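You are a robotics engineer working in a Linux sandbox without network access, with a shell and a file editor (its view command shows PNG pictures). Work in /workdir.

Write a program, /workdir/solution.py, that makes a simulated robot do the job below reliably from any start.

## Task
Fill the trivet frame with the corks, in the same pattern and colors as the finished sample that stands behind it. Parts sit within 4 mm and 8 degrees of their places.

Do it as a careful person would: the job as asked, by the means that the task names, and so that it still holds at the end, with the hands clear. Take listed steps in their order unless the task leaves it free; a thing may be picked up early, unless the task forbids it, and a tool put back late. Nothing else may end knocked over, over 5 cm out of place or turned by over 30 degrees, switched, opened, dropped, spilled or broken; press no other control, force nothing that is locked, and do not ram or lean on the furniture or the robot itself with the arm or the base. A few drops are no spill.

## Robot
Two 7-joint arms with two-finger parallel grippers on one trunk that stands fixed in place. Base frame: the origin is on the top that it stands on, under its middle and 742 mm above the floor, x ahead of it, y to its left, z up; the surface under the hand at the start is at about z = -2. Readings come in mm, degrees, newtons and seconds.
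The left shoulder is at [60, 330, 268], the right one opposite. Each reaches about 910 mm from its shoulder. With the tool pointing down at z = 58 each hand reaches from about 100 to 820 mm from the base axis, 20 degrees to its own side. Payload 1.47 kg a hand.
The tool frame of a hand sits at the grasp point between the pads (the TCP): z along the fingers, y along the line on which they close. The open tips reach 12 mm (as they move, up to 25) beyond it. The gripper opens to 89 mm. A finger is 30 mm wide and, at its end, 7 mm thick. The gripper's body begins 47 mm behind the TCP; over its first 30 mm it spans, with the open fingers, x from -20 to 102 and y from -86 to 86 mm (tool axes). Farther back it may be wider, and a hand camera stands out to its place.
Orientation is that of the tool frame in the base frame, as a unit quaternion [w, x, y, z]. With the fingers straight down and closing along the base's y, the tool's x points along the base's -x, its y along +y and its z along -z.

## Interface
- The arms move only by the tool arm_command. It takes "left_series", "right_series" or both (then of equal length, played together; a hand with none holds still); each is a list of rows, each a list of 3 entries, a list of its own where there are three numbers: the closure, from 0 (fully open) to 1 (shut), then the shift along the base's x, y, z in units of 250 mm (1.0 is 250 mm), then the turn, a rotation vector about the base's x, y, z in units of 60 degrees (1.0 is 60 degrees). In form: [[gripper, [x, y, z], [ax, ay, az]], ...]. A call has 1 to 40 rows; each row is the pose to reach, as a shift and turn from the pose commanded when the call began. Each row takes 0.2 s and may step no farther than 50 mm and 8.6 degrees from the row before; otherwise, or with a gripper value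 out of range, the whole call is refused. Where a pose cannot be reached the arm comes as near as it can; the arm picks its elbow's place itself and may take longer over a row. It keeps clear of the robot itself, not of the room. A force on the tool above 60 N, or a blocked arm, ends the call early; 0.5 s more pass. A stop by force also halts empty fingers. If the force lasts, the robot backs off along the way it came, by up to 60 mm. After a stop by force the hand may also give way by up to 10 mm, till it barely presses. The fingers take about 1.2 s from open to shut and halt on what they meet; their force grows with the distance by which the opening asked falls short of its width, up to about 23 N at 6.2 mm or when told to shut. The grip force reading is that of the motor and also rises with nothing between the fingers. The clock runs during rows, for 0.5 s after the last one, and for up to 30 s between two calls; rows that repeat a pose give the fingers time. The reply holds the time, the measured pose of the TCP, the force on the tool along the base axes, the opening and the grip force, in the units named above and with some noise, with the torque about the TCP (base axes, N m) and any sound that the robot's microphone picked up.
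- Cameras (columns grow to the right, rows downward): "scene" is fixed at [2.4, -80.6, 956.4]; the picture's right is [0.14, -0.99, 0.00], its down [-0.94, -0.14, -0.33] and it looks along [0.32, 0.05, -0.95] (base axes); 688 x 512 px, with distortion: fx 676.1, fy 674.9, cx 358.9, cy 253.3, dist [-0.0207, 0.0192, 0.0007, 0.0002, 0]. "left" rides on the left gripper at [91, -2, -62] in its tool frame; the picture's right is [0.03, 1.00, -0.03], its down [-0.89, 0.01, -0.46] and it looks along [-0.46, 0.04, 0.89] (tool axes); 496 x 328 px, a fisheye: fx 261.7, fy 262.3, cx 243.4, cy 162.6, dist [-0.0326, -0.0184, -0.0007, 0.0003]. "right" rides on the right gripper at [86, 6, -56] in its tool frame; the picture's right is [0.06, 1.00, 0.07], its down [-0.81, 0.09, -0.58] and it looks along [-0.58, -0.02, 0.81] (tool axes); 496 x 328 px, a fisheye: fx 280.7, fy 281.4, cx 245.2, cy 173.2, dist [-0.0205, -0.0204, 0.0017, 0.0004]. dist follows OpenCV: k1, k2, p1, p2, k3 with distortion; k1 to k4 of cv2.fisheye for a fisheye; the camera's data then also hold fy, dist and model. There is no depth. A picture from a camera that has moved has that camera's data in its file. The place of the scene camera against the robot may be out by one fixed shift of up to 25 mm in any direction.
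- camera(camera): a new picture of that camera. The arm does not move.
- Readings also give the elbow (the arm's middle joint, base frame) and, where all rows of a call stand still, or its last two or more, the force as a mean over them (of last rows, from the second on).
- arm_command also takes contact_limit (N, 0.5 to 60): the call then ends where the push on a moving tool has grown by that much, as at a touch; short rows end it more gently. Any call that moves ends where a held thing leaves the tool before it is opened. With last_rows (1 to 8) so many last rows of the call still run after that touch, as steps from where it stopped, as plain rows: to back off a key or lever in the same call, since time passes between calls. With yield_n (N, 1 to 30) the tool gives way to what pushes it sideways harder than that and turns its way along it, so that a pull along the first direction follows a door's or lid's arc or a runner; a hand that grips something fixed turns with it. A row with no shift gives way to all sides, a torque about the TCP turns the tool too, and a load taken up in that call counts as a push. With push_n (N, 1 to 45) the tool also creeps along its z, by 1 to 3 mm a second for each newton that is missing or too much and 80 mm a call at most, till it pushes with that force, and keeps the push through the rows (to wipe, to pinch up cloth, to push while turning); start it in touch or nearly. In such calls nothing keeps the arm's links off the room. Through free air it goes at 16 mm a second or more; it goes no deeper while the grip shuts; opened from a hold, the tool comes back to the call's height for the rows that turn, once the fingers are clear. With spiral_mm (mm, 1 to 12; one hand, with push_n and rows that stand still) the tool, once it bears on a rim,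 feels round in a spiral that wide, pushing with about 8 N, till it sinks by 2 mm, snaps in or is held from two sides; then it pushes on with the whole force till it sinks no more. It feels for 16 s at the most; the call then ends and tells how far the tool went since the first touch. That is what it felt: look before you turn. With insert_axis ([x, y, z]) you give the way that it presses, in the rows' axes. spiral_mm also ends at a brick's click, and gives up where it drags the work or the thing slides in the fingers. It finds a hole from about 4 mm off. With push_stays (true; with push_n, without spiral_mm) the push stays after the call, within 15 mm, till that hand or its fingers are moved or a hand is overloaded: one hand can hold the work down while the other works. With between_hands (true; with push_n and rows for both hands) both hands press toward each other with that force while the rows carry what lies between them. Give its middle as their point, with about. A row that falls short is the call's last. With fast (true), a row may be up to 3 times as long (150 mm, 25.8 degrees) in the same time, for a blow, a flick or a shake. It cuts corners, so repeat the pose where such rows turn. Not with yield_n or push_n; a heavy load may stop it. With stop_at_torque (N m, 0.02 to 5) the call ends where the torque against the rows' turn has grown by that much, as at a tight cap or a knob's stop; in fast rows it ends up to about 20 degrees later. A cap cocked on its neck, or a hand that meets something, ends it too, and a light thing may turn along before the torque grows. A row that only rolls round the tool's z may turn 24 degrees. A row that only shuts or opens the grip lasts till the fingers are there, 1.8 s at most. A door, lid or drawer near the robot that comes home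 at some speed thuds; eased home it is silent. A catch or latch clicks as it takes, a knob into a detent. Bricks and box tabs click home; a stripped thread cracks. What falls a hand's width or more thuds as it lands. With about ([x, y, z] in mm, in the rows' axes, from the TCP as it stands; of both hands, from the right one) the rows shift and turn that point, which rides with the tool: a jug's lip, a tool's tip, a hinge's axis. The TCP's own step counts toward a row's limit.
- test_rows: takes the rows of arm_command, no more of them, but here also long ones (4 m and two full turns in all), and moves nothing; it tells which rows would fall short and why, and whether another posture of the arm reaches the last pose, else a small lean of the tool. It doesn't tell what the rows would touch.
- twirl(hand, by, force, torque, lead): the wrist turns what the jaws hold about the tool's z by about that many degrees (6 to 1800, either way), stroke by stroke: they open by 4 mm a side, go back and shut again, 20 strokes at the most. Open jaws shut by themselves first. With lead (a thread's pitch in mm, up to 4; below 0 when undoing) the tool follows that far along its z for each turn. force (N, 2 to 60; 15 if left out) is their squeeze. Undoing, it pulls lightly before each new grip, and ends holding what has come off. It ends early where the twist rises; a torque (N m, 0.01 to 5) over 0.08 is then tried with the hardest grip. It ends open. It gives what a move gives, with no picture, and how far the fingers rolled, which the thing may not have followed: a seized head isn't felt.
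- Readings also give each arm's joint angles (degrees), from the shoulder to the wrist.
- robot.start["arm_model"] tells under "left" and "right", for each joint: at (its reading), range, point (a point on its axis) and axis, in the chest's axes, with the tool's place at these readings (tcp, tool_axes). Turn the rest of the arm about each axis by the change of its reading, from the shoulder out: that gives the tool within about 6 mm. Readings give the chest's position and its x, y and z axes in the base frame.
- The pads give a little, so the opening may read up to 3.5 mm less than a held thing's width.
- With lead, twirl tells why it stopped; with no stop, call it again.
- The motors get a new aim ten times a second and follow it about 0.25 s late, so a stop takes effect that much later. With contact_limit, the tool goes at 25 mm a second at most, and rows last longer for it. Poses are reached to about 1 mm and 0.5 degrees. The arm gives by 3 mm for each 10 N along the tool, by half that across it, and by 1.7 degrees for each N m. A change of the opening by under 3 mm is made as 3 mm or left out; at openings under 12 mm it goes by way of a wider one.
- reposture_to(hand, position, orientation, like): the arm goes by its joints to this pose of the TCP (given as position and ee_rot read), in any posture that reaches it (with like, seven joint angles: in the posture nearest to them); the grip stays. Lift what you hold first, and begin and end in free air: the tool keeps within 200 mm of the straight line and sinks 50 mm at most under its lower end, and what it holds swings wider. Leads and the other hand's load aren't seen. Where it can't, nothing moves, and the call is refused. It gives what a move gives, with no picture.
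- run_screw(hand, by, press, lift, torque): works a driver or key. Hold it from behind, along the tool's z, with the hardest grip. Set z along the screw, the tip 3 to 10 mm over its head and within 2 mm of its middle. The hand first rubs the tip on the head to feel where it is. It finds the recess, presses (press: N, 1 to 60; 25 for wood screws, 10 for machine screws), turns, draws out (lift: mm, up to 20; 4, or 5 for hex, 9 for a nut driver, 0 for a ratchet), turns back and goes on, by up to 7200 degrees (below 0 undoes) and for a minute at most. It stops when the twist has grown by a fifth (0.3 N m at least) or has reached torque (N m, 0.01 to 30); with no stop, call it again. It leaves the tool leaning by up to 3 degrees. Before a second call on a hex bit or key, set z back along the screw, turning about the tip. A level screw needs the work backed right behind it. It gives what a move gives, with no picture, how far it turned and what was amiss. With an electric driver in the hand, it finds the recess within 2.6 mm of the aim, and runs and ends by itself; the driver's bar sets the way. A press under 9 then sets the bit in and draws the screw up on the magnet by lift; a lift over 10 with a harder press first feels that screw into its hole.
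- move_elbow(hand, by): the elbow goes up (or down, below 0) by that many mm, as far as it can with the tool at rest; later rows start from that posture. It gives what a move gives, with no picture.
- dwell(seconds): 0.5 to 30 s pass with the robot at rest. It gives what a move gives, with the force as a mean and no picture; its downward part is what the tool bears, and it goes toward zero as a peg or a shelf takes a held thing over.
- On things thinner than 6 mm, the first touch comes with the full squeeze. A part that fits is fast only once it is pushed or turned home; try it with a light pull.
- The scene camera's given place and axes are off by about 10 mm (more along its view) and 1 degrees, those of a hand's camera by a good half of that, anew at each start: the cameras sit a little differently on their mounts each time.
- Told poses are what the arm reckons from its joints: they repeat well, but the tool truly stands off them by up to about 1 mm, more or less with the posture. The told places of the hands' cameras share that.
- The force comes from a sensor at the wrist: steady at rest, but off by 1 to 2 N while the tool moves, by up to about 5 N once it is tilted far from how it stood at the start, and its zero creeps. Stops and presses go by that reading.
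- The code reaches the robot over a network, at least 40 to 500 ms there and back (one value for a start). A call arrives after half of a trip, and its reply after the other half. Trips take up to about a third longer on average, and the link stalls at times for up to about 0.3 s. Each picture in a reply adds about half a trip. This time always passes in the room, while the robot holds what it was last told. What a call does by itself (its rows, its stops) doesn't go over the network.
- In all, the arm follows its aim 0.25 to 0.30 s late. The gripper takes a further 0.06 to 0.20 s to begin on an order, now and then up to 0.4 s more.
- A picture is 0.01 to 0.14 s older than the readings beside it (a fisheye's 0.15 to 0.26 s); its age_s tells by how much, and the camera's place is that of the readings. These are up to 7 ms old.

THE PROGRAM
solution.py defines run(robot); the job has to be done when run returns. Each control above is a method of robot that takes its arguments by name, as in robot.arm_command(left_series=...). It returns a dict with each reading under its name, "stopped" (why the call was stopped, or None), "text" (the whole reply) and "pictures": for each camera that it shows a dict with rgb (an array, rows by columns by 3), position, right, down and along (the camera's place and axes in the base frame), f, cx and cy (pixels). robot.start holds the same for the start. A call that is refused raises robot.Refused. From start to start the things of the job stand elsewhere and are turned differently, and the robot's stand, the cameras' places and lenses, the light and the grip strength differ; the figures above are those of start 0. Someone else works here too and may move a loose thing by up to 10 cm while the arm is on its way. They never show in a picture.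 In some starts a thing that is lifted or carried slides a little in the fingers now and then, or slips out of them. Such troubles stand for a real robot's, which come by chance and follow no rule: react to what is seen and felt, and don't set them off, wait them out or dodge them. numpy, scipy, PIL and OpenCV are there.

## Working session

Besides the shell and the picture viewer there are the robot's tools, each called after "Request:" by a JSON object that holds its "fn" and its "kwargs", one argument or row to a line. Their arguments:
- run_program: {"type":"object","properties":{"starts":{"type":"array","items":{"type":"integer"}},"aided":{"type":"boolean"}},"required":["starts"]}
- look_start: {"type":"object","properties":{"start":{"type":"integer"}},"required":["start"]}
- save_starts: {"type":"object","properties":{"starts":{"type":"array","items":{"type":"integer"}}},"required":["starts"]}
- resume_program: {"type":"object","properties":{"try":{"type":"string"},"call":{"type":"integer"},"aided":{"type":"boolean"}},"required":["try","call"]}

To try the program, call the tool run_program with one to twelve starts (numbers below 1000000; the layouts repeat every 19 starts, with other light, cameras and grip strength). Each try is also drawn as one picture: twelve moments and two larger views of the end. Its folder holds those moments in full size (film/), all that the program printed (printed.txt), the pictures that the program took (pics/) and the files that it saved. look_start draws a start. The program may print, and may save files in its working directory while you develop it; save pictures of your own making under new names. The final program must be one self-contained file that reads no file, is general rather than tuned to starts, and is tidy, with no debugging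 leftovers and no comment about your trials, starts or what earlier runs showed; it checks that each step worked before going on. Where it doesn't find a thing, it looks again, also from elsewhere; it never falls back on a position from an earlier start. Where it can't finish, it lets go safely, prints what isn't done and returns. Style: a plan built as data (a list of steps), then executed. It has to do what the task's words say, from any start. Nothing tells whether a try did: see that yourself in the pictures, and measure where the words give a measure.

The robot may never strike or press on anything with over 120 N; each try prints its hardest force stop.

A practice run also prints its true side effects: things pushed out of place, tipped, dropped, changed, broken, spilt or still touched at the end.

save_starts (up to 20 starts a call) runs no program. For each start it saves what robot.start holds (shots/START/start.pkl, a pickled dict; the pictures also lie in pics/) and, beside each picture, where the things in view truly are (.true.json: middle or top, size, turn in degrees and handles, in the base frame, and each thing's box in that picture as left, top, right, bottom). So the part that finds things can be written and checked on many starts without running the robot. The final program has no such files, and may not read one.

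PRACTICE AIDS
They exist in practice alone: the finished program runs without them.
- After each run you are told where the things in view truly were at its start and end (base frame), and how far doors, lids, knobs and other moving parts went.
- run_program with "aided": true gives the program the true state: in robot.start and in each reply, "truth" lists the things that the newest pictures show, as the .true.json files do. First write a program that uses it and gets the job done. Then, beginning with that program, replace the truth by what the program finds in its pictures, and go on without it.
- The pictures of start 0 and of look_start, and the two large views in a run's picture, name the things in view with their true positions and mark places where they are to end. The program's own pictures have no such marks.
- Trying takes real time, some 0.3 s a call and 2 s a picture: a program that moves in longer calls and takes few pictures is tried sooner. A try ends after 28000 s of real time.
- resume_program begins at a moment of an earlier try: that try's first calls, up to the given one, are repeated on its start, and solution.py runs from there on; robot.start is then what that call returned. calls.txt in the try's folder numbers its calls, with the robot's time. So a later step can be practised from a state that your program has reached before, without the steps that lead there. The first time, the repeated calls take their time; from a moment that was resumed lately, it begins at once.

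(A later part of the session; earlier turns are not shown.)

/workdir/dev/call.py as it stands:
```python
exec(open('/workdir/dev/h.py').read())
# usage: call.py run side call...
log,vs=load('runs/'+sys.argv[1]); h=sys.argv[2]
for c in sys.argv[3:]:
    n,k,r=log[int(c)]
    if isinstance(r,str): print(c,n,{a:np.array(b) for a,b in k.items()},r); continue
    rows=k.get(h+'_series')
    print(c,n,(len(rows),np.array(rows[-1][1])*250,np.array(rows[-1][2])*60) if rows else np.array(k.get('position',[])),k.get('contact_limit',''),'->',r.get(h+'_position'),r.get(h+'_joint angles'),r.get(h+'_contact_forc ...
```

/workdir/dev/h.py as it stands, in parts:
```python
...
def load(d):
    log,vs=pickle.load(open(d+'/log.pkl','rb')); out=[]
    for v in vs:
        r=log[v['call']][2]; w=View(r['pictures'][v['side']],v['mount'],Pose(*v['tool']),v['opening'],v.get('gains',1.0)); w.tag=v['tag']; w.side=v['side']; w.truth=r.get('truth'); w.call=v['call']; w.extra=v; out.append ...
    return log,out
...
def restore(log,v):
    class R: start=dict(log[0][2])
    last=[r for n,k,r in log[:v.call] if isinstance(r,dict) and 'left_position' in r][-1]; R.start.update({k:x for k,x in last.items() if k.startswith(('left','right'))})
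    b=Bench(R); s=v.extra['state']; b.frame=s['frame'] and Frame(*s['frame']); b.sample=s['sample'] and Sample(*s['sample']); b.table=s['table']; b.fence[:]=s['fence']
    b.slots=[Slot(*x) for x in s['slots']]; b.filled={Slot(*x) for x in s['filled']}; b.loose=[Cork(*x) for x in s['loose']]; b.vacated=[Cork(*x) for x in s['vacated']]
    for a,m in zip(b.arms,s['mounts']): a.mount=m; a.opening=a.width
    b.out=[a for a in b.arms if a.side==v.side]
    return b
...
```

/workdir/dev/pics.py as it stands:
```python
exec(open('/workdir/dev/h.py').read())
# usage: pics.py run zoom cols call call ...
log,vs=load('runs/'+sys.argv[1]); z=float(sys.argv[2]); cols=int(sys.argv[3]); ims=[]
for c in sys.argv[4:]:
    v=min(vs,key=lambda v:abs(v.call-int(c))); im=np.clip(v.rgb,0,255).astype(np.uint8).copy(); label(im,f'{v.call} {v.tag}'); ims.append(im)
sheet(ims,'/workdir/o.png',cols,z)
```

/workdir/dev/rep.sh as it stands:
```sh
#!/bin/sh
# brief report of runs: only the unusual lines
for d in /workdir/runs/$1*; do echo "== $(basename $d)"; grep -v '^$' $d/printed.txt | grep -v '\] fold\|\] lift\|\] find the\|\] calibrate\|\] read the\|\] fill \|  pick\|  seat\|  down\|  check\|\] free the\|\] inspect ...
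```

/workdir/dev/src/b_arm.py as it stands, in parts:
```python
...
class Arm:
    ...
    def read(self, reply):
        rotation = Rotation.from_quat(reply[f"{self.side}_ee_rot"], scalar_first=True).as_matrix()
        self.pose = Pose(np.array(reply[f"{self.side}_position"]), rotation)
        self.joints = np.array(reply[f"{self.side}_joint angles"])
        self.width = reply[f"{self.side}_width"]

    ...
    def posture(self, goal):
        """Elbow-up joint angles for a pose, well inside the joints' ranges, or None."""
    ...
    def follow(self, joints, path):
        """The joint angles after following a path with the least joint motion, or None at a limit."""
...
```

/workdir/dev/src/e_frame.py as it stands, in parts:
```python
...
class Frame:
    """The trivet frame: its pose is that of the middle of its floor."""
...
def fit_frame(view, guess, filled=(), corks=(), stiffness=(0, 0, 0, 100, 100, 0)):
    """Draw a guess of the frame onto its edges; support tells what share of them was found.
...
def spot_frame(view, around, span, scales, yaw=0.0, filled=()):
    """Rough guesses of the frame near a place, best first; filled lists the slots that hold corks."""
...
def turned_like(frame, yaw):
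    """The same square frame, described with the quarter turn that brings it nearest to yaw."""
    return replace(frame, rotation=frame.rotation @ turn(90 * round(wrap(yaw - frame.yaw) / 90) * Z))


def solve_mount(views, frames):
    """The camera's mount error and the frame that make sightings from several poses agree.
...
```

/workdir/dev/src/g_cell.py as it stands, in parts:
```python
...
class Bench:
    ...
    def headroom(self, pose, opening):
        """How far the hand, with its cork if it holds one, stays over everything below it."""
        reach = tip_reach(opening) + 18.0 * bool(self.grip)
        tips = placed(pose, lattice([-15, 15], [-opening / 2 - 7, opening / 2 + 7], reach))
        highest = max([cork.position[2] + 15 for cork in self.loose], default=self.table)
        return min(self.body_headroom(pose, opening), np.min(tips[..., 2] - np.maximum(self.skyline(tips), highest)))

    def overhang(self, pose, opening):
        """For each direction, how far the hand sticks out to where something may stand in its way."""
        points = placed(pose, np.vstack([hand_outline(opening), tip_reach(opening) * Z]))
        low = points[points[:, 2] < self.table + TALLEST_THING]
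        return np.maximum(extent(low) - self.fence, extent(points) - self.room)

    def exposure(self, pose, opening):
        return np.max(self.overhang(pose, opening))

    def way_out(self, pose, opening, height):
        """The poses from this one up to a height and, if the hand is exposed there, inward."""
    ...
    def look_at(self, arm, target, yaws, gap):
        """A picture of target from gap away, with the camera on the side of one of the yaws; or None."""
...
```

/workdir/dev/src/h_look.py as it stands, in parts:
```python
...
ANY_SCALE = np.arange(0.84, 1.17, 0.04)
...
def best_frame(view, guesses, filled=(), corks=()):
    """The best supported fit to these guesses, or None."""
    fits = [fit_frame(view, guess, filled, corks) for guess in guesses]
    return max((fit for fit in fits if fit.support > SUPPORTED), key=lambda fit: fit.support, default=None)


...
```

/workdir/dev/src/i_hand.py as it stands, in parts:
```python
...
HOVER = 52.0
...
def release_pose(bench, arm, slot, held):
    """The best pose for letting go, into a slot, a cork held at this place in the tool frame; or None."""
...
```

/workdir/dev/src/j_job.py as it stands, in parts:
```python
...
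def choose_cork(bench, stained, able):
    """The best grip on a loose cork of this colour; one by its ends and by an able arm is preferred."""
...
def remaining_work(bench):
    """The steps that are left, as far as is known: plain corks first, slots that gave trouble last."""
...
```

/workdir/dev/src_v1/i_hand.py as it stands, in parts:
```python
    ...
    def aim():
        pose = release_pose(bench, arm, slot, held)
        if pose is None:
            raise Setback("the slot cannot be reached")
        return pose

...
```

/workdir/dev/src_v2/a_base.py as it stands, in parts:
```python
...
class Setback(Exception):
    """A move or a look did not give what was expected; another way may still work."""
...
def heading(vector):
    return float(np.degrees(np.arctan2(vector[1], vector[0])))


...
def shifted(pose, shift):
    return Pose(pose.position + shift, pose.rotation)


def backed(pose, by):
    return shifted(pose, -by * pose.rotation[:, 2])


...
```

Request:
{"fn": "run_program", "kwargs": {
  "starts": [216,217,237,213,203,212]
}}

```text
start 216: the program ran to its end; ended at 3090 s after 1281 calls; force stops 0; side effects: none; picture: runs/018_start216/film.png
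truly, at the start (base frame, mm): trivet frame middle [287.0, 94.0, 9.0], turned 166.0 degrees; plain cork middle [479.0, 256.0, 16.0], turned 93.0 degrees; plain cork middle [490.0, 409.0, 8.0], turned -166.0 degrees; stained cork middle [428.0, -251.0, 15.0], turned 82.0 degrees; stained cork middle [439.0, -170.0, 15.0], turned 82.0 degrees; plain cork middle [431.0, 253.0, 16.0], turned 93.0 degrees; plain cork middle [427.0, 327.0, 16.0], turned 93.0 degrees; stained cork middle [376.0, -244.0, 15.0], turned 82.0 degrees; stained cork middle [387.0, -163.0, 15.0], turned 82.0 degrees; plain cork middle [383.0, 251.0, 16.0], turned 93.0 degrees; plain cork middle [379.0, 324.0, 16.0], turned 93.0 degrees; stained cork middle [324.0, -237.0, 15.0], turned 82.0 degrees; stained cork middle [334.0, -156.0, 15.0], turned 82.0 degrees; plain cork middle [335.0, 248.0, 16.0], turned 93.0 degrees; plain cork middle [331.0, 322.0, 16.0], turned 93.0 degrees; stained cork middle [271.0, -229.0, 15.0], turned 82.0 degrees
truly, at the end (base frame, mm): trivet frame middle [287.0, 94.0, 9.0], turned 166.0 degrees; plain cork middle [350.0, 143.0, 20.0], turned -14.0 degrees; plain cork middle [493.0, 633.0, 8.0], turned -21.0 degrees; stained cork middle [325.0, 85.0, 20.0], turned 76.0 degrees; stained cork middle [347.0, 79.0, 20.0], turned 76.0 degrees; plain cork middle [290.0, 106.0, 20.0], turned 166.0 degrees; plain cork middle [284.0, 82.0, 20.0], turned 167.0 degrees; stained cork middle [264.0, 49.0, 20.0], turned 76.0 degrees; stained cork middle [310.0, 139.0, 20.0], turned 76.0 degrees; plain cork middle [253.0, 166.0, 20.0], turned -14.0 degrees; plain cork middle [229.0, 67.0, 20.0], turned 166.0 degrees; stained cork middle [286.0, 145.0, 20.0], turned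 76.0 degrees; stained cork middle [227.0, 109.0, 20.0], turned 76.0 degrees; plain cork middle [248.0, 143.0, 20.0], turned 166.0 degrees; plain cork middle [224.0, 45.0, 20.0], turned 166.0 degrees; stained cork middle [286.0, 43.0, 20.0], turned 77.0 degrees

start 217: the program ran to its end; ended at 594 s after 289 calls; force stops 0; side effects: the hand isn't clear of ct cork2; picture: runs/018_start217/film.png
truly, at the start (base frame, mm): trivet frame middle [274.0, 149.0, 7.0], turned -110.0 degrees; plain cork middle [444.0, 312.0, 14.0], turned 71.0 degrees; plain cork middle [463.0, 367.0, 14.0], turned -108.0 degrees; stained cork middle [443.0, -170.0, 14.0], turned 67.0 degrees; stained cork middle [470.0, -103.0, 14.0], turned 69.0 degrees; plain cork middle [446.0, 225.0, 6.0], turned 68.0 degrees; plain cork middle [414.0, 390.0, 14.0], turned 75.0 degrees; stained cork middle [393.0, -148.0, 14.0], turned 69.0 degrees; stained cork middle [419.0, -83.0, 14.0], turned 69.0 degrees; plain cork middle [345.0, 350.0, 14.0], turned 71.0 degrees; plain cork middle [366.0, 415.0, 14.0], turned 71.0 degrees; stained cork middle [342.0, -128.0, 14.0], turned 69.0 degrees; stained cork middle [367.0, -63.0, 14.0], turned 69.0 degrees; plain cork middle [292.0, 364.0, 14.0], turned 71.0 degrees; plain cork middle [315.0, 432.0, 14.0], turned 71.0 degrees; stained cork middle [290.0, -108.0, 14.0], turned 68.0 degrees
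truly, at the end (base frame, mm): trivet frame middle [274.0, 149.0, 7.0], turned -110.0 degrees; plain cork middle [263.0, 153.0, 17.0], turned 70.0 degrees; plain cork middle [284.0, 145.0, 17.0], turned 70.0 degrees; stained cork middle [443.0, -170.0, 14.0], turned 67.0 degrees; stained cork middle [470.0, -103.0, 14.0], turned 69.0 degrees; plain cork middle [224.0, 119.0, 17.0], turned 70.0 degrees; plain cork middle [205.0, 127.0, 17.0], turned 70.0 degrees; stained cork middle [393.0, -148.0, 14.0], turned 69.0 degrees; stained cork middle [419.0, -83.0, 14.0], turned 69.0 degrees; plain cork middle [236.0, 212.0, 17.0], turned 70.0 degrees; plain cork middle [256.0, 205.0, 17.0], turned 69.0 degrees; stained cork middle [342.0, -128.0, 14.0], turned 69.0 degrees; stained cork middle [367.0, -63.0, 14.0], turned 69.0 degrees; plain cork middle [292.0, 364.0, 14.0], turned 71.0 degrees; plain cork middle [315.0, 432.0, 14.0], turned 71.0 degrees; stained cork middle [290.0, -108.0, 14.0], turned 68.0 degrees

start 237: the program ran to its end; ended at 770 s after 391 calls; force stops 0; side effects: none; picture: runs/018_start237/film.png
truly, at the start (base frame, mm): trivet frame middle [290.0, 115.0, 6.0], turned -46.0 degrees; plain cork middle [438.0, 334.0, 13.0], turned 66.0 degrees; plain cork middle [469.0, 403.0, 13.0], turned 66.0 degrees; stained cork middle [362.0, -198.0, 13.0], turned 62.0 degrees; stained cork middle [403.0, -125.0, 13.0], turned 61.0 degrees; plain cork middle [391.0, 354.0, 13.0], turned 66.0 degrees; plain cork middle [422.0, 424.0, 13.0], turned 66.0 degrees; stained cork middle [320.0, -175.0, 13.0], turned 63.0 degrees; stained cork middle [355.0, -109.0, 13.0], turned 62.0 degrees; plain cork middle [343.0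, 375.0, 13.0], turned 66.0 degrees; plain cork middle [374.0, 445.0, 13.0], turned 66.0 degrees; stained cork middle [277.0, -152.0, 13.0], turned 62.0 degrees; stained cork middle [313.0, -86.0, 13.0], turned 62.0 degrees; plain cork middle [296.0, 396.0, 13.0], turned 66.0 degrees; plain cork middle [327.0, 466.0, 13.0], turned 64.0 degrees; stained cork middle [233.0, -118.0, 15.0], turned 3.0 degrees
truly, at the end (base frame, mm): trivet frame middle [290.0, 115.0, 6.0], turned -46.0 degrees; plain cork middle [282.0, 107.0, 17.0], turned 134.0 degrees; plain cork middle [347.0, 107.0, 17.0], turned 135.0 degrees; stained cork middle [314.0, 90.0, 17.0], turned 44.0 degrees; stained cork middle [315.0, 155.0, 17.0], turned -136.0 degrees; plain cork middle [299.0, 188.0, 17.0], turned 134.0 degrees; plain cork middle [298.0, 123.0, 17.0], turned 134.0 degrees; stained cork middle [249.0, 91.0, 17.0], turned 45.0 degrees; stained cork middle [263.0, 75.0, 17.0], turned 45.0 degrees; plain cork middle [283.0, 173.0, 17.0], turned 136.0 degrees; plain cork middle [281.0, 42.0, 17.0], turned 134.0 degrees; stained cork middle [330.0, 140.0, 17.0], turned 44.0 degrees; stained cork middle [251.0, 156.0, 17.0], turned 45.0 degrees; plain cork middle [231.0, 122.0, 17.0], turned 134.0 degrees; plain cork middle [216.0, 108.0, 17.0], turned 134.0 degrees; stained cork middle [329.0, 74.0, 17.0], turned 43.0 degrees

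start 213: the program ran to its end; ended at 934 s after 437 calls; force stops 0; side effects: none; picture: runs/018_start213/film.png
truly, at the start (base frame, mm): trivet frame middle [282.0, 225.0, 4.0], turned -74.0 degrees; plain cork middle [337.0, 462.0, 10.0], turned 100.0 degrees; plain cork middle [323.0, 539.0, 10.0], turned 99.0 degrees; stained cork middle [441.0, -18.0, 13.0], turned 155.0 degrees; stained cork middle [430.0, 59.0, 10.0], turned 91.0 degrees; plain cork middle [286.0, 453.0, 10.0], turned 100.0 degrees; plain cork middle [272.0, 530.0, 10.0], turned 100.0 degrees; stained cork middle [377.0, -18.0, 10.0], turned 91.0 degrees; stained cork middle [375.0, 58.0, 10.0], turned 91.0 degrees; plain cork middle [234.0, 462.0, 12.0], turned -90.0 degrees; plain cork middle [222.0, 521.0, 10.0], turned 100.0 degrees; stained cork middle [323.0, -19.0, 10.0], turned 91.0 degrees; stained cork middle [321.0, 57.0, 10.0], turned 91.0 degrees; plain cork middle [184.0, 435.0, 10.0], turned 100.0 degrees; plain cork middle [171.0, 512.0, 10.0], turned 100.0 degrees; stained cork middle [259.0, -9.0, 13.0], turned 159.0 degrees
truly, at the end (base frame, mm): trivet frame middle [282.0, 222.0, 4.0], turned -75.0 degrees; plain cork middle [235.0, 158.0, 15.0], turned -75.0 degrees; plain cork middle [294.0, 225.0, 15.0], turned 105.0 degrees; stained cork middle [328.0, 245.0, 15.0], turned -165.0 degrees; stained cork middle [297.0, 162.0, 15.0], turned 15.0 degrees; plain cork middle [209.0, 255.0, 15.0], turned 103.0 degrees; plain cork middle [232.0, 261.0, 15.0], turned 104.0 degrees; stained cork middle [292.0, 184.0, 15.0], turned 15.0 degrees; stained cork middle [236.0, 197.0, 15.0], turned 15.0 degrees; plain cork middle [328.0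, 286.0, 15.0], turned 105.0 degrees; plain cork middle [333.0, 183.0, 15.0], turned 105.0 degrees; stained cork middle [334.0, 223.0, 15.0], turned 14.0 degrees; stained cork middle [230.0, 220.0, 15.0], turned -165.0 degrees; plain cork middle [257.0, 163.0, 15.0], turned -75.0 degrees; plain cork middle [271.0, 219.0, 15.0], turned 103.0 degrees; stained cork middle [266.0, 281.0, 15.0], turned -165.0 degrees

start 203: the program ran to its end; ended at 810 s after 408 calls; force stops 0; side effects: none; picture: runs/018_start203/film.png
truly, at the start (base frame, mm): trivet frame middle [253.0, 55.0, 3.0], turned -100.0 degrees; plain cork middle [459.0, 231.0, 10.0], turned 69.0 degrees; plain cork middle [486.0, 301.0, 10.0], turned 69.0 degrees; stained cork middle [298.0, -180.0, 9.0], turned 81.0 degrees; stained cork middle [308.0, -112.0, 9.0], turned 79.0 degrees; plain cork middle [411.0, 250.0, 10.0], turned 69.0 degrees; plain cork middle [438.0, 320.0, 10.0], turned 69.0 degrees; stained cork middle [244.0, -172.0, 9.0], turned 81.0 degrees; stained cork middle [257.0, -89.0, 9.0], turned -100.0 degrees; plain cork middle [362.0, 269.0, 10.0], turned 69.0 degrees; plain cork middle [389.0, 339.0, 10.0], turned 69.0 degrees; stained cork middle [192.0, -157.0, 9.0], turned -98.0 degrees; stained cork middle [201.0, -93.0, 9.0], turned 81.0 degrees; plain cork middle [314.0, 288.0, 10.0], turned 69.0 degrees; plain cork middle [341.0, 358.0, 10.0], turned 69.0 degrees; stained cork middle [168.0, -157.0, 9.0], turned -90.0 degrees
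truly, at the end (base frame, mm): trivet frame middle [253.0, 55.0, 3.0], turned -100.0 degrees; plain cork middle [304.0, -3.0, 14.0], turned 80.0 degrees; plain cork middle [282.0, 1.0, 14.0], turned 81.0 degrees; stained cork middle [300.0, 36.0, 14.0], turned 171.0 degrees; stained cork middle [205.0, 51.0, 14.0], turned 170.0 degrees; plain cork middle [265.0, 53.0, 14.0], turned 80.0 degrees; plain cork middle [321.0, 93.0, 14.0], turned 80.0 degrees; stained cork middle [208.0, 72.0, 14.0], turned -10.0 degrees; stained cork middle [259.0, 91.0, 14.0], turned -10.0 degrees; plain cork middle [242.0, 57.0, 14.0], turned 80.0 degrees; plain cork middle [298.0, 96.0, 14.0], turned 82.0 degrees; stained cork middle [244.0, -3.0, 14.0], turned -10.0 degrees; stained cork middle [263.0, 113.0, 14.0], turned -10.0 degrees; plain cork middle [225.0, 109.0, 14.0], turned 80.0 degrees; plain cork middle [203.0, 113.0, 14.0], turned 80.0 degrees; stained cork middle [247.0, 19.0, 14.0], turned -10.0 degrees

start 212: the program ran to its end; ended at 287 s after 120 calls; force stops 0; side effects: none; picture: runs/018_start212/film.png
truly, at the start (base frame, mm): trivet frame middle [282.0, -29.0, 11.0], turned 119.0 degrees; plain cork middle [330.0, 213.0, 17.0], turned 106.0 degrees; plain cork middle [311.0, 280.0, 17.0], turned -73.0 degrees; stained cork middle [479.0, -239.0, 17.0], turned 121.0 degrees; stained cork middle [436.0, -168.0, 17.0], turned 118.0 degrees; plain cork middle [278.0, 198.0, 17.0], turned 106.0 degrees; plain cork middle [257.0, 273.0, 17.0], turned 106.0 degrees; stained cork middle [435.0, -271.0, 17.0], turned 121.0 degrees; stained cork middle [390.0, -196.0, 17.0], turned 121.0 degrees; plain cork middle [226.0, 184.0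, 17.0], turned 106.0 degrees; plain cork middle [205.0, 259.0, 17.0], turned 106.0 degrees; stained cork middle [385.0, -295.0, 17.0], turned 121.0 degrees; stained cork middle [343.0, -224.0, 17.0], turned 121.0 degrees; plain cork middle [154.0, 244.0, 17.0], turned -76.0 degrees; stained cork middle [327.0, -306.0, 18.0], turned 127.0 degrees; stained cork middle [297.0, -254.0, 17.0], turned 120.0 degrees
truly, at the end (base frame, mm): trivet frame middle [282.0, -29.0, 11.0], turned 119.0 degrees; plain cork middle [330.0, 213.0, 17.0], turned 106.0 degrees; plain cork middle [311.0, 280.0, 17.0], turned -73.0 degrees; stained cork middle [479.0, -239.0, 17.0], turned 121.0 degrees; stained cork middle [436.0, -168.0, 17.0], turned 118.0 degrees; plain cork middle [278.0, 198.0, 17.0], turned 106.0 degrees; plain cork middle [257.0, 273.0, 17.0], turned 106.0 degrees; stained cork middle [435.0, -271.0, 17.0], turned 121.0 degrees; stained cork middle [390.0, -196.0, 17.0], turned 121.0 degrees; plain cork middle [226.0, 184.0, 17.0], turned 106.0 degrees; plain cork middle [205.0, 259.0, 17.0], turned 106.0 degrees; stained cork middle [385.0, -295.0, 17.0], turned 121.0 degrees; stained cork middle [343.0, -224.0, 17.0], turned 121.0 degrees; plain cork middle [174.0, 170.0, 17.0], turned 106.0 degrees; plain cork middle [154.0, 244.0, 17.0], turned -76.0 degrees; stained cork middle [327.0, -306.0, 18.0], turned 127.0 degrees
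```

```bash
cd /workdir; for s in 212 217; do dev/rep.sh 018_start$s 170 30; done; dev/rep.sh 018_start216 170 24; for s in 237 213 203; do dev/rep.sh 018_start$s 150 16; done
```

```text
== 018_start212
[20] the left camera's sightings of the frame disagree; looking again
[34] the left camera's sightings of the frame disagree; looking again
[48] the left camera's sightings of the frame disagree; looking again
[62] the left camera's sightings of the frame disagree; looking again
[62]   the left camera could not be calibrated
[76] the left camera's sightings of the frame disagree; looking again
[90] the left camera's sightings of the frame disagree; looking again
[104] the left camera's sightings of the frame disagree; looking again
[118] the left camera's sightings of the frame disagree; looking again
[118]   the left camera could not be calibrated
[120] Not done: no cork has been laid in the frame.
[120] cpu 38
== 018_start217
[63]     boards 4 [(([360.2, 378.9,   6.1]), 271, 145, 0.91), (([ 379.2, -103.9,    6.1]), 227, 140, 0.9)] 14
[94]     corks Counter({(True, True): 8, (False, True): 5, (False, False): 3})
[137]   the cork is not seen to lie in its slot
[141]     inspect 2 weakest [7.2 6.1] strays [] 0.83
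[183]   the cork is not seen to lie in its slot
[187]     inspect 4 weakest [7.1 6.4 6.1] strays [] 0.84
[229]   something is in the way over the slot
[242]     inspect 4 weakest [6.5 5.9 5.7] strays [(([ 2.7, -0.5, 10.8]), ([-0.,  1., -0.]), 6.5)] 0.93
[246]     roll left True [-0.4 -0.2 -0.1] [14.5 -4.3 -1.3]
[248]       end [ 14.9  -1.2 -14.3]
[254]     inspect 5 weakest [7.1 6.2 6.1] strays [] 0.82
[261]   the left arm has no clear way there
[272]     inspect 5 weakest [7.3 6.1 5.9] strays [] 0.94
[285]   the left arm has no clear way there
[286]   the left arm has no clear way there
[286] set the cork down
[289]   the left arm cannot go straight there
[289] the left arm has no clear way there
[289]   the frame does not show
[289] the left arm has no clear way there
[289]   the frame does not show
[289]   the left arm has no clear way there
[289] Not done: stained slot A of cell (-1, 0), stained slot B of cell (-1, 0), stained slot A of cell (0, -1), stained slot B of cell (0, -1), plain slot A of cell (0, 0
[289] cpu 71
== 018_start216
[58]     boards 4 [(([381.5, 287.6,   6.3]), 249, 147, 0.91), (([ 356.9, -197.8,    6.3]), 220, 160, 0.9)] 10
[74]     corks Counter({(False, True): 10, (True, True): 8})
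[96]   the left arm has no clear way there
[107]     inspect 1 weakest [9.4] strays [] 0.92
[214]   # arm_command ['stopped in row 7 (left hand): the held thing left the tool']
[214]   the left arm was stopped on its way
[220]     inspect 7 weakest [9.2 8.  7.2] strays [] 0.92
[222]   the right arm has no clear way there
[227]     inspect 7 weakest [9.8 9.5 7.5] strays [] 0.9
[230]     not as expected [480.  255.2  16.6] 6.2
[237]   # elbow right [232.9, -115.0, 379.9]
[287]     boards 4 [(([381. , 286.5,   6.3]), 250, 148, 0.91), (([ 355.7, -196.1,    6.3]), 219, 160, 0.91)] 12
[319]     corks Counter({(True, True): 8})
[319]   no fitting cork can be taken
[323]     inspect 9 weakest [9.4 8.8 7.2] strays [] 0.83
[330] the left arm has no clear way there
[330]     boards 3 [(([381. , 288.4,   6.3]), 249, 147, 0.92), (([ 355.7, -198.7,    6.3]), 218, 159, 0.91)] 8
[362]     corks Counter({(True, True): 8})
[362]   no fitting cork can be taken
[366]     inspect 9 weakest [9.6 9.2 7.5] strays [] 0.91
[375]     boards 4 [(([380.8, 287.6,   6.3]), 250, 147, 0.91), (([ 356.9, -197.6,    6.3]), 220, 160, 0.91)] 7
[402]     corks Counter({(True, True): 8})
[402]   no fitting cork can be taken
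[406]     inspect 9 weakest [9.6 9.  7.7] strays [] 0.89
== 018_start237
[60]     boards 4 [(([ 319.5, -127.7,    6. ]), 202, 148, 0.9), (([359. , 408.7,   6. ]), 270, 155, 0.93)] 13
[75]     corks Counter({(False, True): 10, (True, True): 8})
[89]   # elbow left [-104.0, 316.1, 516.0]
[91]   # elbow left [-104.0, 316.1, 516.0]
[120]   the cork is not seen to lie in its slot
[124]     inspect 2 weakest [8.5 7.8 7. ] strays [(([35.6, 46.5, 13.9]), ([ 0. ,  1. , -0.2]), 7.8)] 0.91
[128]     roll left True [ 0.2  0.2 -2. ] [ 1.  -0.4 -7.2]
[130]       end [ -0.6  -1.3 -13. ]
[136]     inspect 3 weakest [9.2 8.5 7. ] strays [] 0.89
[355]   the cork is not seen to lie in its slot
[359]     inspect 16 weakest [7.6 7.2 6.3] strays [(([  0.4, -46.8,  10.9]), ([ 1., -0.,  0.]), 7.6)] 0.88
[363]     roll right True [-0.  -0.5  0.3] [ 12.7 -14.3  -1.2]
[365]       end [ 18.8   0.7 -13.7]
[371]     inspect 17 weakest [7.4 7.2 6.4] strays [] 0.91
[386]   the cork is not seen to lie in its slot
[390]     inspect 18 weakest [7.1 7.1 6.2] strays [] 0.76
== 018_start213
[27] the right arm has no clear way there
[66]     boards 4 [(([347.5,  19.8,   1.3]), 230, 145, 0.92), (([228.7, 481.1,   1.3]), 268, 157, 0.91)] 17
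[66] the right arm has no clear way there
[67]   #REFUSED reposture_to it found no way there; nothing moved
[67] the right arm: it found no way there; nothing moved
[80]     corks Counter({(True, True): 8, (False, True): 7, (False, False): 1})
[124]   the left arm cannot go straight there
[128]     inspect 3 weakest [8.4 7.4 6. ] strays [] 0.88
[203]   the cork is not seen to lie in its slot
[207]     inspect 6 weakest [6.8 6.5 6. ] strays [(([42.3, 50. , 11.3]), ([0., 1., 0.]), 7.5)] 0.88
[211]     roll left True [ 0.5  0.1 -0.3] [-6.4 -1.4 -0.1]
[213]       end [ -6.9   0.1 -14.4]
[219]     inspect 7 weakest [6.6 6.6 6. ] strays [] 0.9
[312]   the cork is not seen to lie in its slot
[316]     inspect 11 weakest [7.2 7.1 5.6] strays [] 0.91
[435]     inspect 18 weakest [7.1 6.6 6.5] strays [] 0.91
== 018_start203
[59]     boards 4 [(([ 225.3, -133. ,    1. ]), 227, 142, 0.9), (([375. , 302.7,   1. ]), 271, 151, 0.92)] 23
[73]     corks Counter({(False, True): 10, (True, True): 8})
[407]     inspect 18 weakest [7.4 7.3 6.5] strays [] 0.91
[408] Done: the frame is filled like the sample.
[408] cpu 79
```

```bash
cd /workdir && export OMP_NUM_THREADS=1 OPENBLAS_NUM_THREADS=1; cat > /tmp/b.py <<'EOF'
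exec(open('/workdir/dev/h.py').read())
log,vs=load('runs/018_start212'); w=[v for v in vs if v.tag=='calibrate'][:6]; V=[];S=[]
for v in w:
    f=Frame(*v.extra['state']['frame']); seen=best_frame(v,spot_frame(v,f.position,110,ANY_SCALE))
    print(v.call,v.tool.position,seen and (seen.position,round(seen.scale,2),round(seen.support,2)))
    if seen: V.append(v); S.append(fit_frame(v,turned_like(seen,f.yaw),stiffness=np.zeros(6)))
print(solve_mount(V,S))
EOF
python /tmp/b.py; python dev/call.py 018_start212 left 17 18 19 20 | cut -c1-260;  grep -v '^$' runs/018_start217/printed.txt | grep '^\[2[5-8][0-9]\]' | cut -c1-170 | head -20; python dev/call.py 018_start217 left 261 284 285 286 287 288 289| cut -c1-200; python dev/pics.py 018_start217 0.9 3 65 67 69
```

```text
9 [291.2 -30.2 156.9] (array([277.56, -22.15,   6.41]), np.float64(0.92), np.float64(0.96))
11 [291.7 -30.2  86.5] (array([274.58, -22.4 ,   6.3 ]), np.float64(0.88), np.float64(0.86))
13 [292.  -30.1 157.4] (array([279.96, -36.82,   6.73]), np.float64(0.92), np.float64(0.84))
15 [292.2 -30.3  97. ] (array([282.32, -40.24,   7.85]), np.float64(0.88), np.float64(0.85))
17 [291.7 -30.1  87.6] (array([293.47, -24.82,   6.52]), np.float64(0.88), np.float64(0.86))
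19 [292.2 -30.5 157.2] (array([291.51, -27.48,   6.67]), np.float64(0.92), np.float64(0.86))
(array([-7.2 , -3.26, -2.2 , -0.25, -0.01,  0.15]), Frame(position=array([282.19, -28.78, -12.48]), rotation=array([[ 0.87, -0.49,  0.  ],
       [ 0.49,  0.87,  0.  ],
       [ 0.  ,  0.  ,  1.  ]]), scale=np.float64(1.0097787704405994), support=1.0), np.float64(0.2841137885532619))
17 camera []  -> None None None None []
18 reposture_to [291.75 -30.37 157.07]  -> [292.2, -30.5, 157.2] [53.4, -2.6, 3.7, 132.3, 0.2, 50.2, 119.8] [0.1, -0.2, -0.1] 88.9 []
19 camera []  -> None None None None []
20 arm_command (1, array([0., 0., 0.]), array([0., 0., 0.]))  -> [292.1, -30.5, 156.9] [53.4, -2.5, 3.7, 132.2, 0.2, 50.2, 119.8] [0.1, 0.0, -0.1] 45.7 []
[254]     inspect 5 weakest [7.1 6.2 6.1] strays [] 0.82
[254] fill plain slot A of cell (0, 0)
[257]     pick left [462.7 366.9  12.8] 7.8 z [ 0.  0. -1.] True [ 0.  0. 27.] 54
[261]   the left arm has no clear way there
[261] free the hand
[268] inspect the frame
[272]     inspect 5 weakest [7.3 6.1 5.9] strays [] 0.94
[272] fill plain slot A of cell (0, 0)
[275]     pick left [462.2 366.5  13.5] 7.8 z [ 0.  0. -1.] True [ 0.  0. 27.] 54
[283]     seat ((0, 0), -1) held [ 0.  -0.1 27.5] 6.8 frame [273.  149.7   6.4] -20.4 0.92 off [-0.1  0.3 30.2] z [ 0.  0. -1.]
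[285]       down False height 7.6 off [ 0.6 -0.7  1.3]
[285]   the left arm has no clear way there
[285] free the hand
[286]   the left arm has no clear way there
[286]   the left arm has no clear way there
[286]   the left arm has no clear way there
[286] set the cork down
[289]   the left arm cannot go straight there
[289] inspect the frame
[289] the left arm has no clear way there
261 arm_command (5, array([ 0.,  0., 36.]), array([-0.,  0., -0.]))  -> [462.5, 366.9, 75.2] [-113.0, -10.3, 108.7, 141.3, 16.3, 36.7, 144.4] [-0.7, 0.1, -0.6] 41.7 []
284 arm_command (6, array([ -0.32,  -0.13, -20.08]), array([0.  , 0.  , 0.06])) 2.5 -> [263.7, 153.3, 60.3] [-79.9, 42.1, 110.2, 164.3, -55.9, 49.4, 60.1] [-0.2, 0.6, -0.8] 41.7 []
285 arm_command (7, array([-0.38, -0.19, -9.7 ]), array([ 0.,  0., -0.])) 2.0 -> [262.5, 152.7, 51.7] [-78.3, 40.2, 107.7, 164.5, -57.3, 46.9, 60.8] [-0.5, 0.3, -0.4] 41.7 ["l changed by as much as wa
286 arm_command (5, array([ 0.,  0., 40.]), array([ 0.,  0., -0.]))  -> [262.5, 152.8, 92.2] [-83.3, 48.3, 118.0, 163.2, -51.2, 57.6, 58.7] [-0.3, 0.1, -1.1] 41.7 []
287 arm_command (20, array([  0.  ,   0.  , -59.67]), array([ 0.,  0., -0.])) 2.5 -> [263.0, 152.7, 45.3] [-76.9, 38.9, 105.6, 164.5, -58.4, 45.2, 61.4] [-0.4, 0.2, -0.8] 41.7 ["l changed by as much a
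288 arm_command (1, array([0., 0., 0.]), array([ 0.,  0., -0.]))  -> [263.0, 152.7, 45.3] [-76.9, 38.9, 105.6, 164.5, -58.4, 45.2, 61.4] [-0.6, 0.2, -0.7] 45.6 []
289 arm_command (5, array([ 0.,  0., 20.]), array([ 0.,  0., -0.]))  -> [262.7, 153.4, 65.8] [-80.7, 43.6, 111.7, 164.3, -55.4, 51.1, 60.0] [-0.5, 0.5, -1.0] 45.6 []
```

View /workdir/o.png

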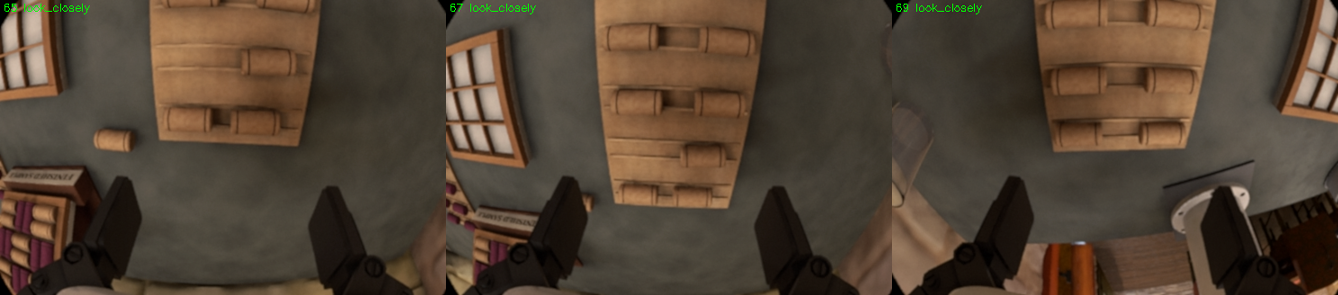

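```bash
cd /workdir && export OMP_NUM_THREADS=1 OPENBLAS_NUM_THREADS=1; cat > /tmp/b.py <<'EOF'
exec(open('/workdir/dev/h.py').read())
n=0;M=[]
for d in sorted(glob.glob('runs/01[1458]*')):
    log,vs=pickle.load(open(d+'/log.pkl','rb')); prev=log[0][2]
    for i,(name,k,r) in enumerate(log):
        if name=='reposture_to' and isinstance(r,dict):
            n+=1; q=np.array(r[k['hand']+'_joint angles'])
            if np.abs(q-k['like']).max()>12 and not r['stopped']: print(d[5:],i,k['hand'],np.round(k['like']).astype(int),np.round(q).astype(int),'from',np.round(prev[k['hand']+'_joint angles']).astype(int),round(r['t']-prev['t']))
        if isinstance(r,dict) and 'left_position' in r: prev=r
    M+=[[v for v in vs if v['side']==s][-1]['mount'] for s in {v['side'] for v in vs}]
print(n); M=np.array(M); print(M.std(0),np.abs(M).max(0))
EOF
python /tmp/b.py;  grep -v '^$' runs/018_start216/printed.txt | grep '^\[\(9[0-6]\|20[5-9]\|21[0-4]\)\]' | cut -c1-170; python dev/call.py 018_start216 left 96 213 214| cut -c1-200; python dev/call.py 018_start213 left 122 123 124| cut -c1-200;  grep -v '^$' runs/018_start213/printed.txt | grep '^\[\(12[0-4]\|31[0-2]\|30[5-9]\)\]' | cut -c1-170
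```

```text
011_start0 220 left [ 27   2   0 142 -31  45 -31] [ 12   2  16 142 -32  45 -30] from [ 22   6  24 133  -4  41  40] 2
015_start104 286 left [-10   2   0 139   0  38 147] [-23   2  13 139  -1  38 147] from [  13   -9   33  149   19   40 -106] 6
018_start216 26 right [ 62   4   0 117   0  60 120] [ 50   4  12 117  -1  60 120] from [  0 -28   0  93   0 115   0] 3
018_start216 624 right [  23    1    0  140    0   39 -150] [   9    1   14  140    0   39 -150] from [ 36   4  26 136  -2  41  77] 5
1976
[3.14 3.2  7.2  0.43 0.34 0.32] [ 8.6   8.92 19.16  1.15  0.79  0.84]
[92]     pick left [384.6 250.3  16.8] 9.9 z [ 0.  0. -1.] True [ 0.   0.  27.6] 57
[96]   the left arm has no clear way there
[96] free the hand
[209]     pick left [490.7 408.7   9. ] 12.1 z [ 0.  0. -1.] True [ 0.   0.  27.6] 57
[214]   # arm_command ['stopped in row 7 (left hand): the held thing left the tool; the commanded pose is now the measured one']
[214]   the left arm was stopped on its way
[214] free the hand
[214] inspect the frame
96 arm_command (5, array([ 0.,  0., 36.]), array([ 0.,  0., -0.]))  -> [384.5, 250.1, 80.8] [14.5, -10.1, -0.7, 155.5, -0.3, 34.7, 16.5] [0.1, 0.1, 0.0] 45.4 []
213 arm_command (5, array([ 0.,  0., 36.]), array([ 0.,  0., -0.]))  -> [490.4, 408.3, 72.6] [-5.4, 8.9, -4.9, 134.8, 1.4, 36.6, -87.6] [-0.1, 0.2, -0.2] 45.4 []
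214 arm_command (16, array([-138.62, -261.03,   20.  ]), array([-14.13,   0.01, -27.16]))  -> [457.6, 308.0, 93.6] [0.6, -0.8, 1.2, 142.7, 6.0, 37.7, -86.8] [0.1, 0.3, -0.2] 37.8 ['stopped in row 7 (l
122 arm_command (11, array([ -0.29,  -0.34, -15.7 ]), array([-0.,  0.,  0.])) 2.0 -> [270.2, 221.7, 46.5] [-3.9, -28.8, 42.5, 173.8, 35.8, 33.5, 20.0] [1.2, 0.6, 0.4] 46.8 ["l changed by as much as wa
123 arm_command (1, array([0., 0., 0.]), array([-0.,  0.,  0.]))  -> [270.1, 221.7, 46.5] [-3.9, -28.8, 42.5, 173.8, 35.8, 33.5, 20.0] [0.2, 0.2, 0.2] 49.6 []
124 arm_command (6, array([-0.,  0., 20.]), array([-0.,  0.,  0.]))  -> [270.2, 221.9, 67.0] [-2.8, -35.5, 39.9, 173.1, 34.4, 40.8, 20.2] [0.2, 0.2, 0.0] 49.6 []
[120]     seat ((0, 0), -1) held [ 0.5  0.8 27.8] 8.6 frame [281.5 224.8   3.3] 16.2 0.93 off [-0.2 -0.5 29.8] z [ 0.  0. -1.]
[122]       down False height 4.2 off [ 0.1 -0.6  3.9]
[124]   the left arm cannot go straight there
[124] free the hand
[124] inspect the frame
[306]     seat ((-1, 0), -1) held [-0.1  0.  27.1] 8.2 frame [281.6 221.9   3.6] 14.9 0.89 off [-3.6 -0.7 29.8] z [-0.   0.1 -1. ]
[308]       down True height 6.7 off [-0.7  0.1 -0.2]
[312]       check [-0.7  2.3  0.6] 2.0 9.4 0.91
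[312]   the cork is not seen to lie in its slot
[312] free the hand
[312] inspect the frame
```

```bash
cd /workdir && export OMP_NUM_THREADS=1 OPENBLAS_NUM_THREADS=1; cat >> dev/h.py <<'EOF'
def at_call(log,vs,c,side):
    "bench as after call c (state of the next picture's eve)"
    import copy
    v=copy.copy([v for v in vs if v.call>c][0]); v.call=c+1; v.side=side
    return restore(log,v)
def why(b,arm,goal):
    ends,o=(arm.aim,goal),arm.opening
    print('ends',arm.aim.position,goal.position,np.array([b.headroom(p,o) for p in ends]),np.array([b.exposure(p,o) for p in ends]))
    for rise in (0, 20, 45, 80, 130, 200, 280):
        height = min(pose.position[2] for pose in ends) + rise
        up, down = b.way_out(arm.aim, o, height), b.way_out(goal, o, height)[::-1]
        start, end, up, down = up[-1], down[0], up[1:], down[1:]
        first, last = arm.follow(arm.joints, up), arm.posture(end)
        if first is None or last is None: print(rise,first is None,last is None); continue
        arc=arm.arc(first,last); E=np.array([b.overhang(p,o) for p in arc])
        print(rise,np.round(first),np.round(last),arm.follow(last,down) is None,round(min(b.headroom(p,o) for p in arc+up+down)),round(E.max()),15*E.max(0).argmax())
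EOF
cat > /tmp/b.py <<'EOF'
exec(open('/workdir/dev/h.py').read())
log,vs=load('runs/018_start216'); b=at_call(log,vs,96,'left'); arm=b.arms[0]; b.grip=True; arm.opening=37
slot=remaining_work(b)[0].arguments[0]; print(slot); goal=release_pose(b,arm,slot,27.6*Z); why(b,arm,shifted(goal,30*Z))
b=at_call(log,vs,222,'right'); arm=b.arms[1]; g=choose_cork(b,False,[arm]); why(b,g.arm,backed(g.pose,HOVER))
log,vs=load('runs/018_start213'); b=at_call(log,vs,27,'right'); arm=b.arms[1]; b.table=b.frame.table
b.travel=lambda arm,pose:(why(b,arm,pose),(_ for _ in ()).throw(Setback('x')))
b.look_at(arm,b.frame.position,heading(b.frame.position-arm.shoulder)-120+np.array([0]),150)
EOF
sed -i "s/b.fence\[:\]=s\['fence'\]/b.fence[:]=s['fence']; b.frame and adopt_frame(b,b.frame)/" dev/h.py; python /tmp/b.py
```

```text
Slot(cell=(1, 1), half=1, stained=False, along_y=True)
ends [384.5 250.1  80.8] [255.13 171.05  79.14] [5.33 1.37] [ 0.55 35.48]
0 False True
20 False True
45 False True
80 False True
130 False True
200 False True
280 False True
ends [ 320.  -330.5  520.7] [444.64 252.86  87.97] [465.91  28.63] [66.39  5.18]
0 [  0. -28.  -0.  93.  -0. 115.   0.] [ 61.  44.   1.  82. -40.  44.  85.] False -73 158 0
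20 False True
45 False True
80 [  0. -28.  -0.  93.  -0. 115.   0.] [ 60.  38.   4.  80. -37.  52.  80.] False 2 139 0
130 [  0. -28.  -0.  93.  -0. 115.   0.] [ 59.  36.   7.  76. -36.  58.  77.] False 29 127 0
200 [  0. -28.  -0.  93.  -0. 115.   0.] [ 53.  35.  17.  67. -39.  69.  74.] False 29 111 0
280 False True
ends [ 320.4 -330.1  520. ] [281.46 224.8  153.37] [366.55 113.17] [ 65.99 -46.13]
0 [ -0. -28.   0.  93.   0. 115.  -0.] [ 68.  28.  -0.  91.  -0.  61. 120.] False 23 95 0
20 [ -0. -28.   0.  93.   0. 115.  -0.] [ 68.  27.   0.  89.  -0.  63. 120.] False 39 91 0
45 [ -0. -28.   0.  93.   0. 115.  -0.] [ 68.  26.  -0.  87.  -0.  67. 120.] False 60 87 0
80 [ -0. -28.   0.  93.   0. 115.  -0.] [ 68.  25.  -0.  83.  -0.  72. 120.] False 88 81 0
130 [ -0. -28.   0.  93.   0. 115.  -0.] [ 68.  25.  -0.  75.  -0.  80. 120.] False 113 74 0
200 [ -0. -28.   0.  93.   0. 115.  -0.] [ 68.  28.  -0.  58.  -0.  94. 120.] False 113 67 0
280 False True
x
```

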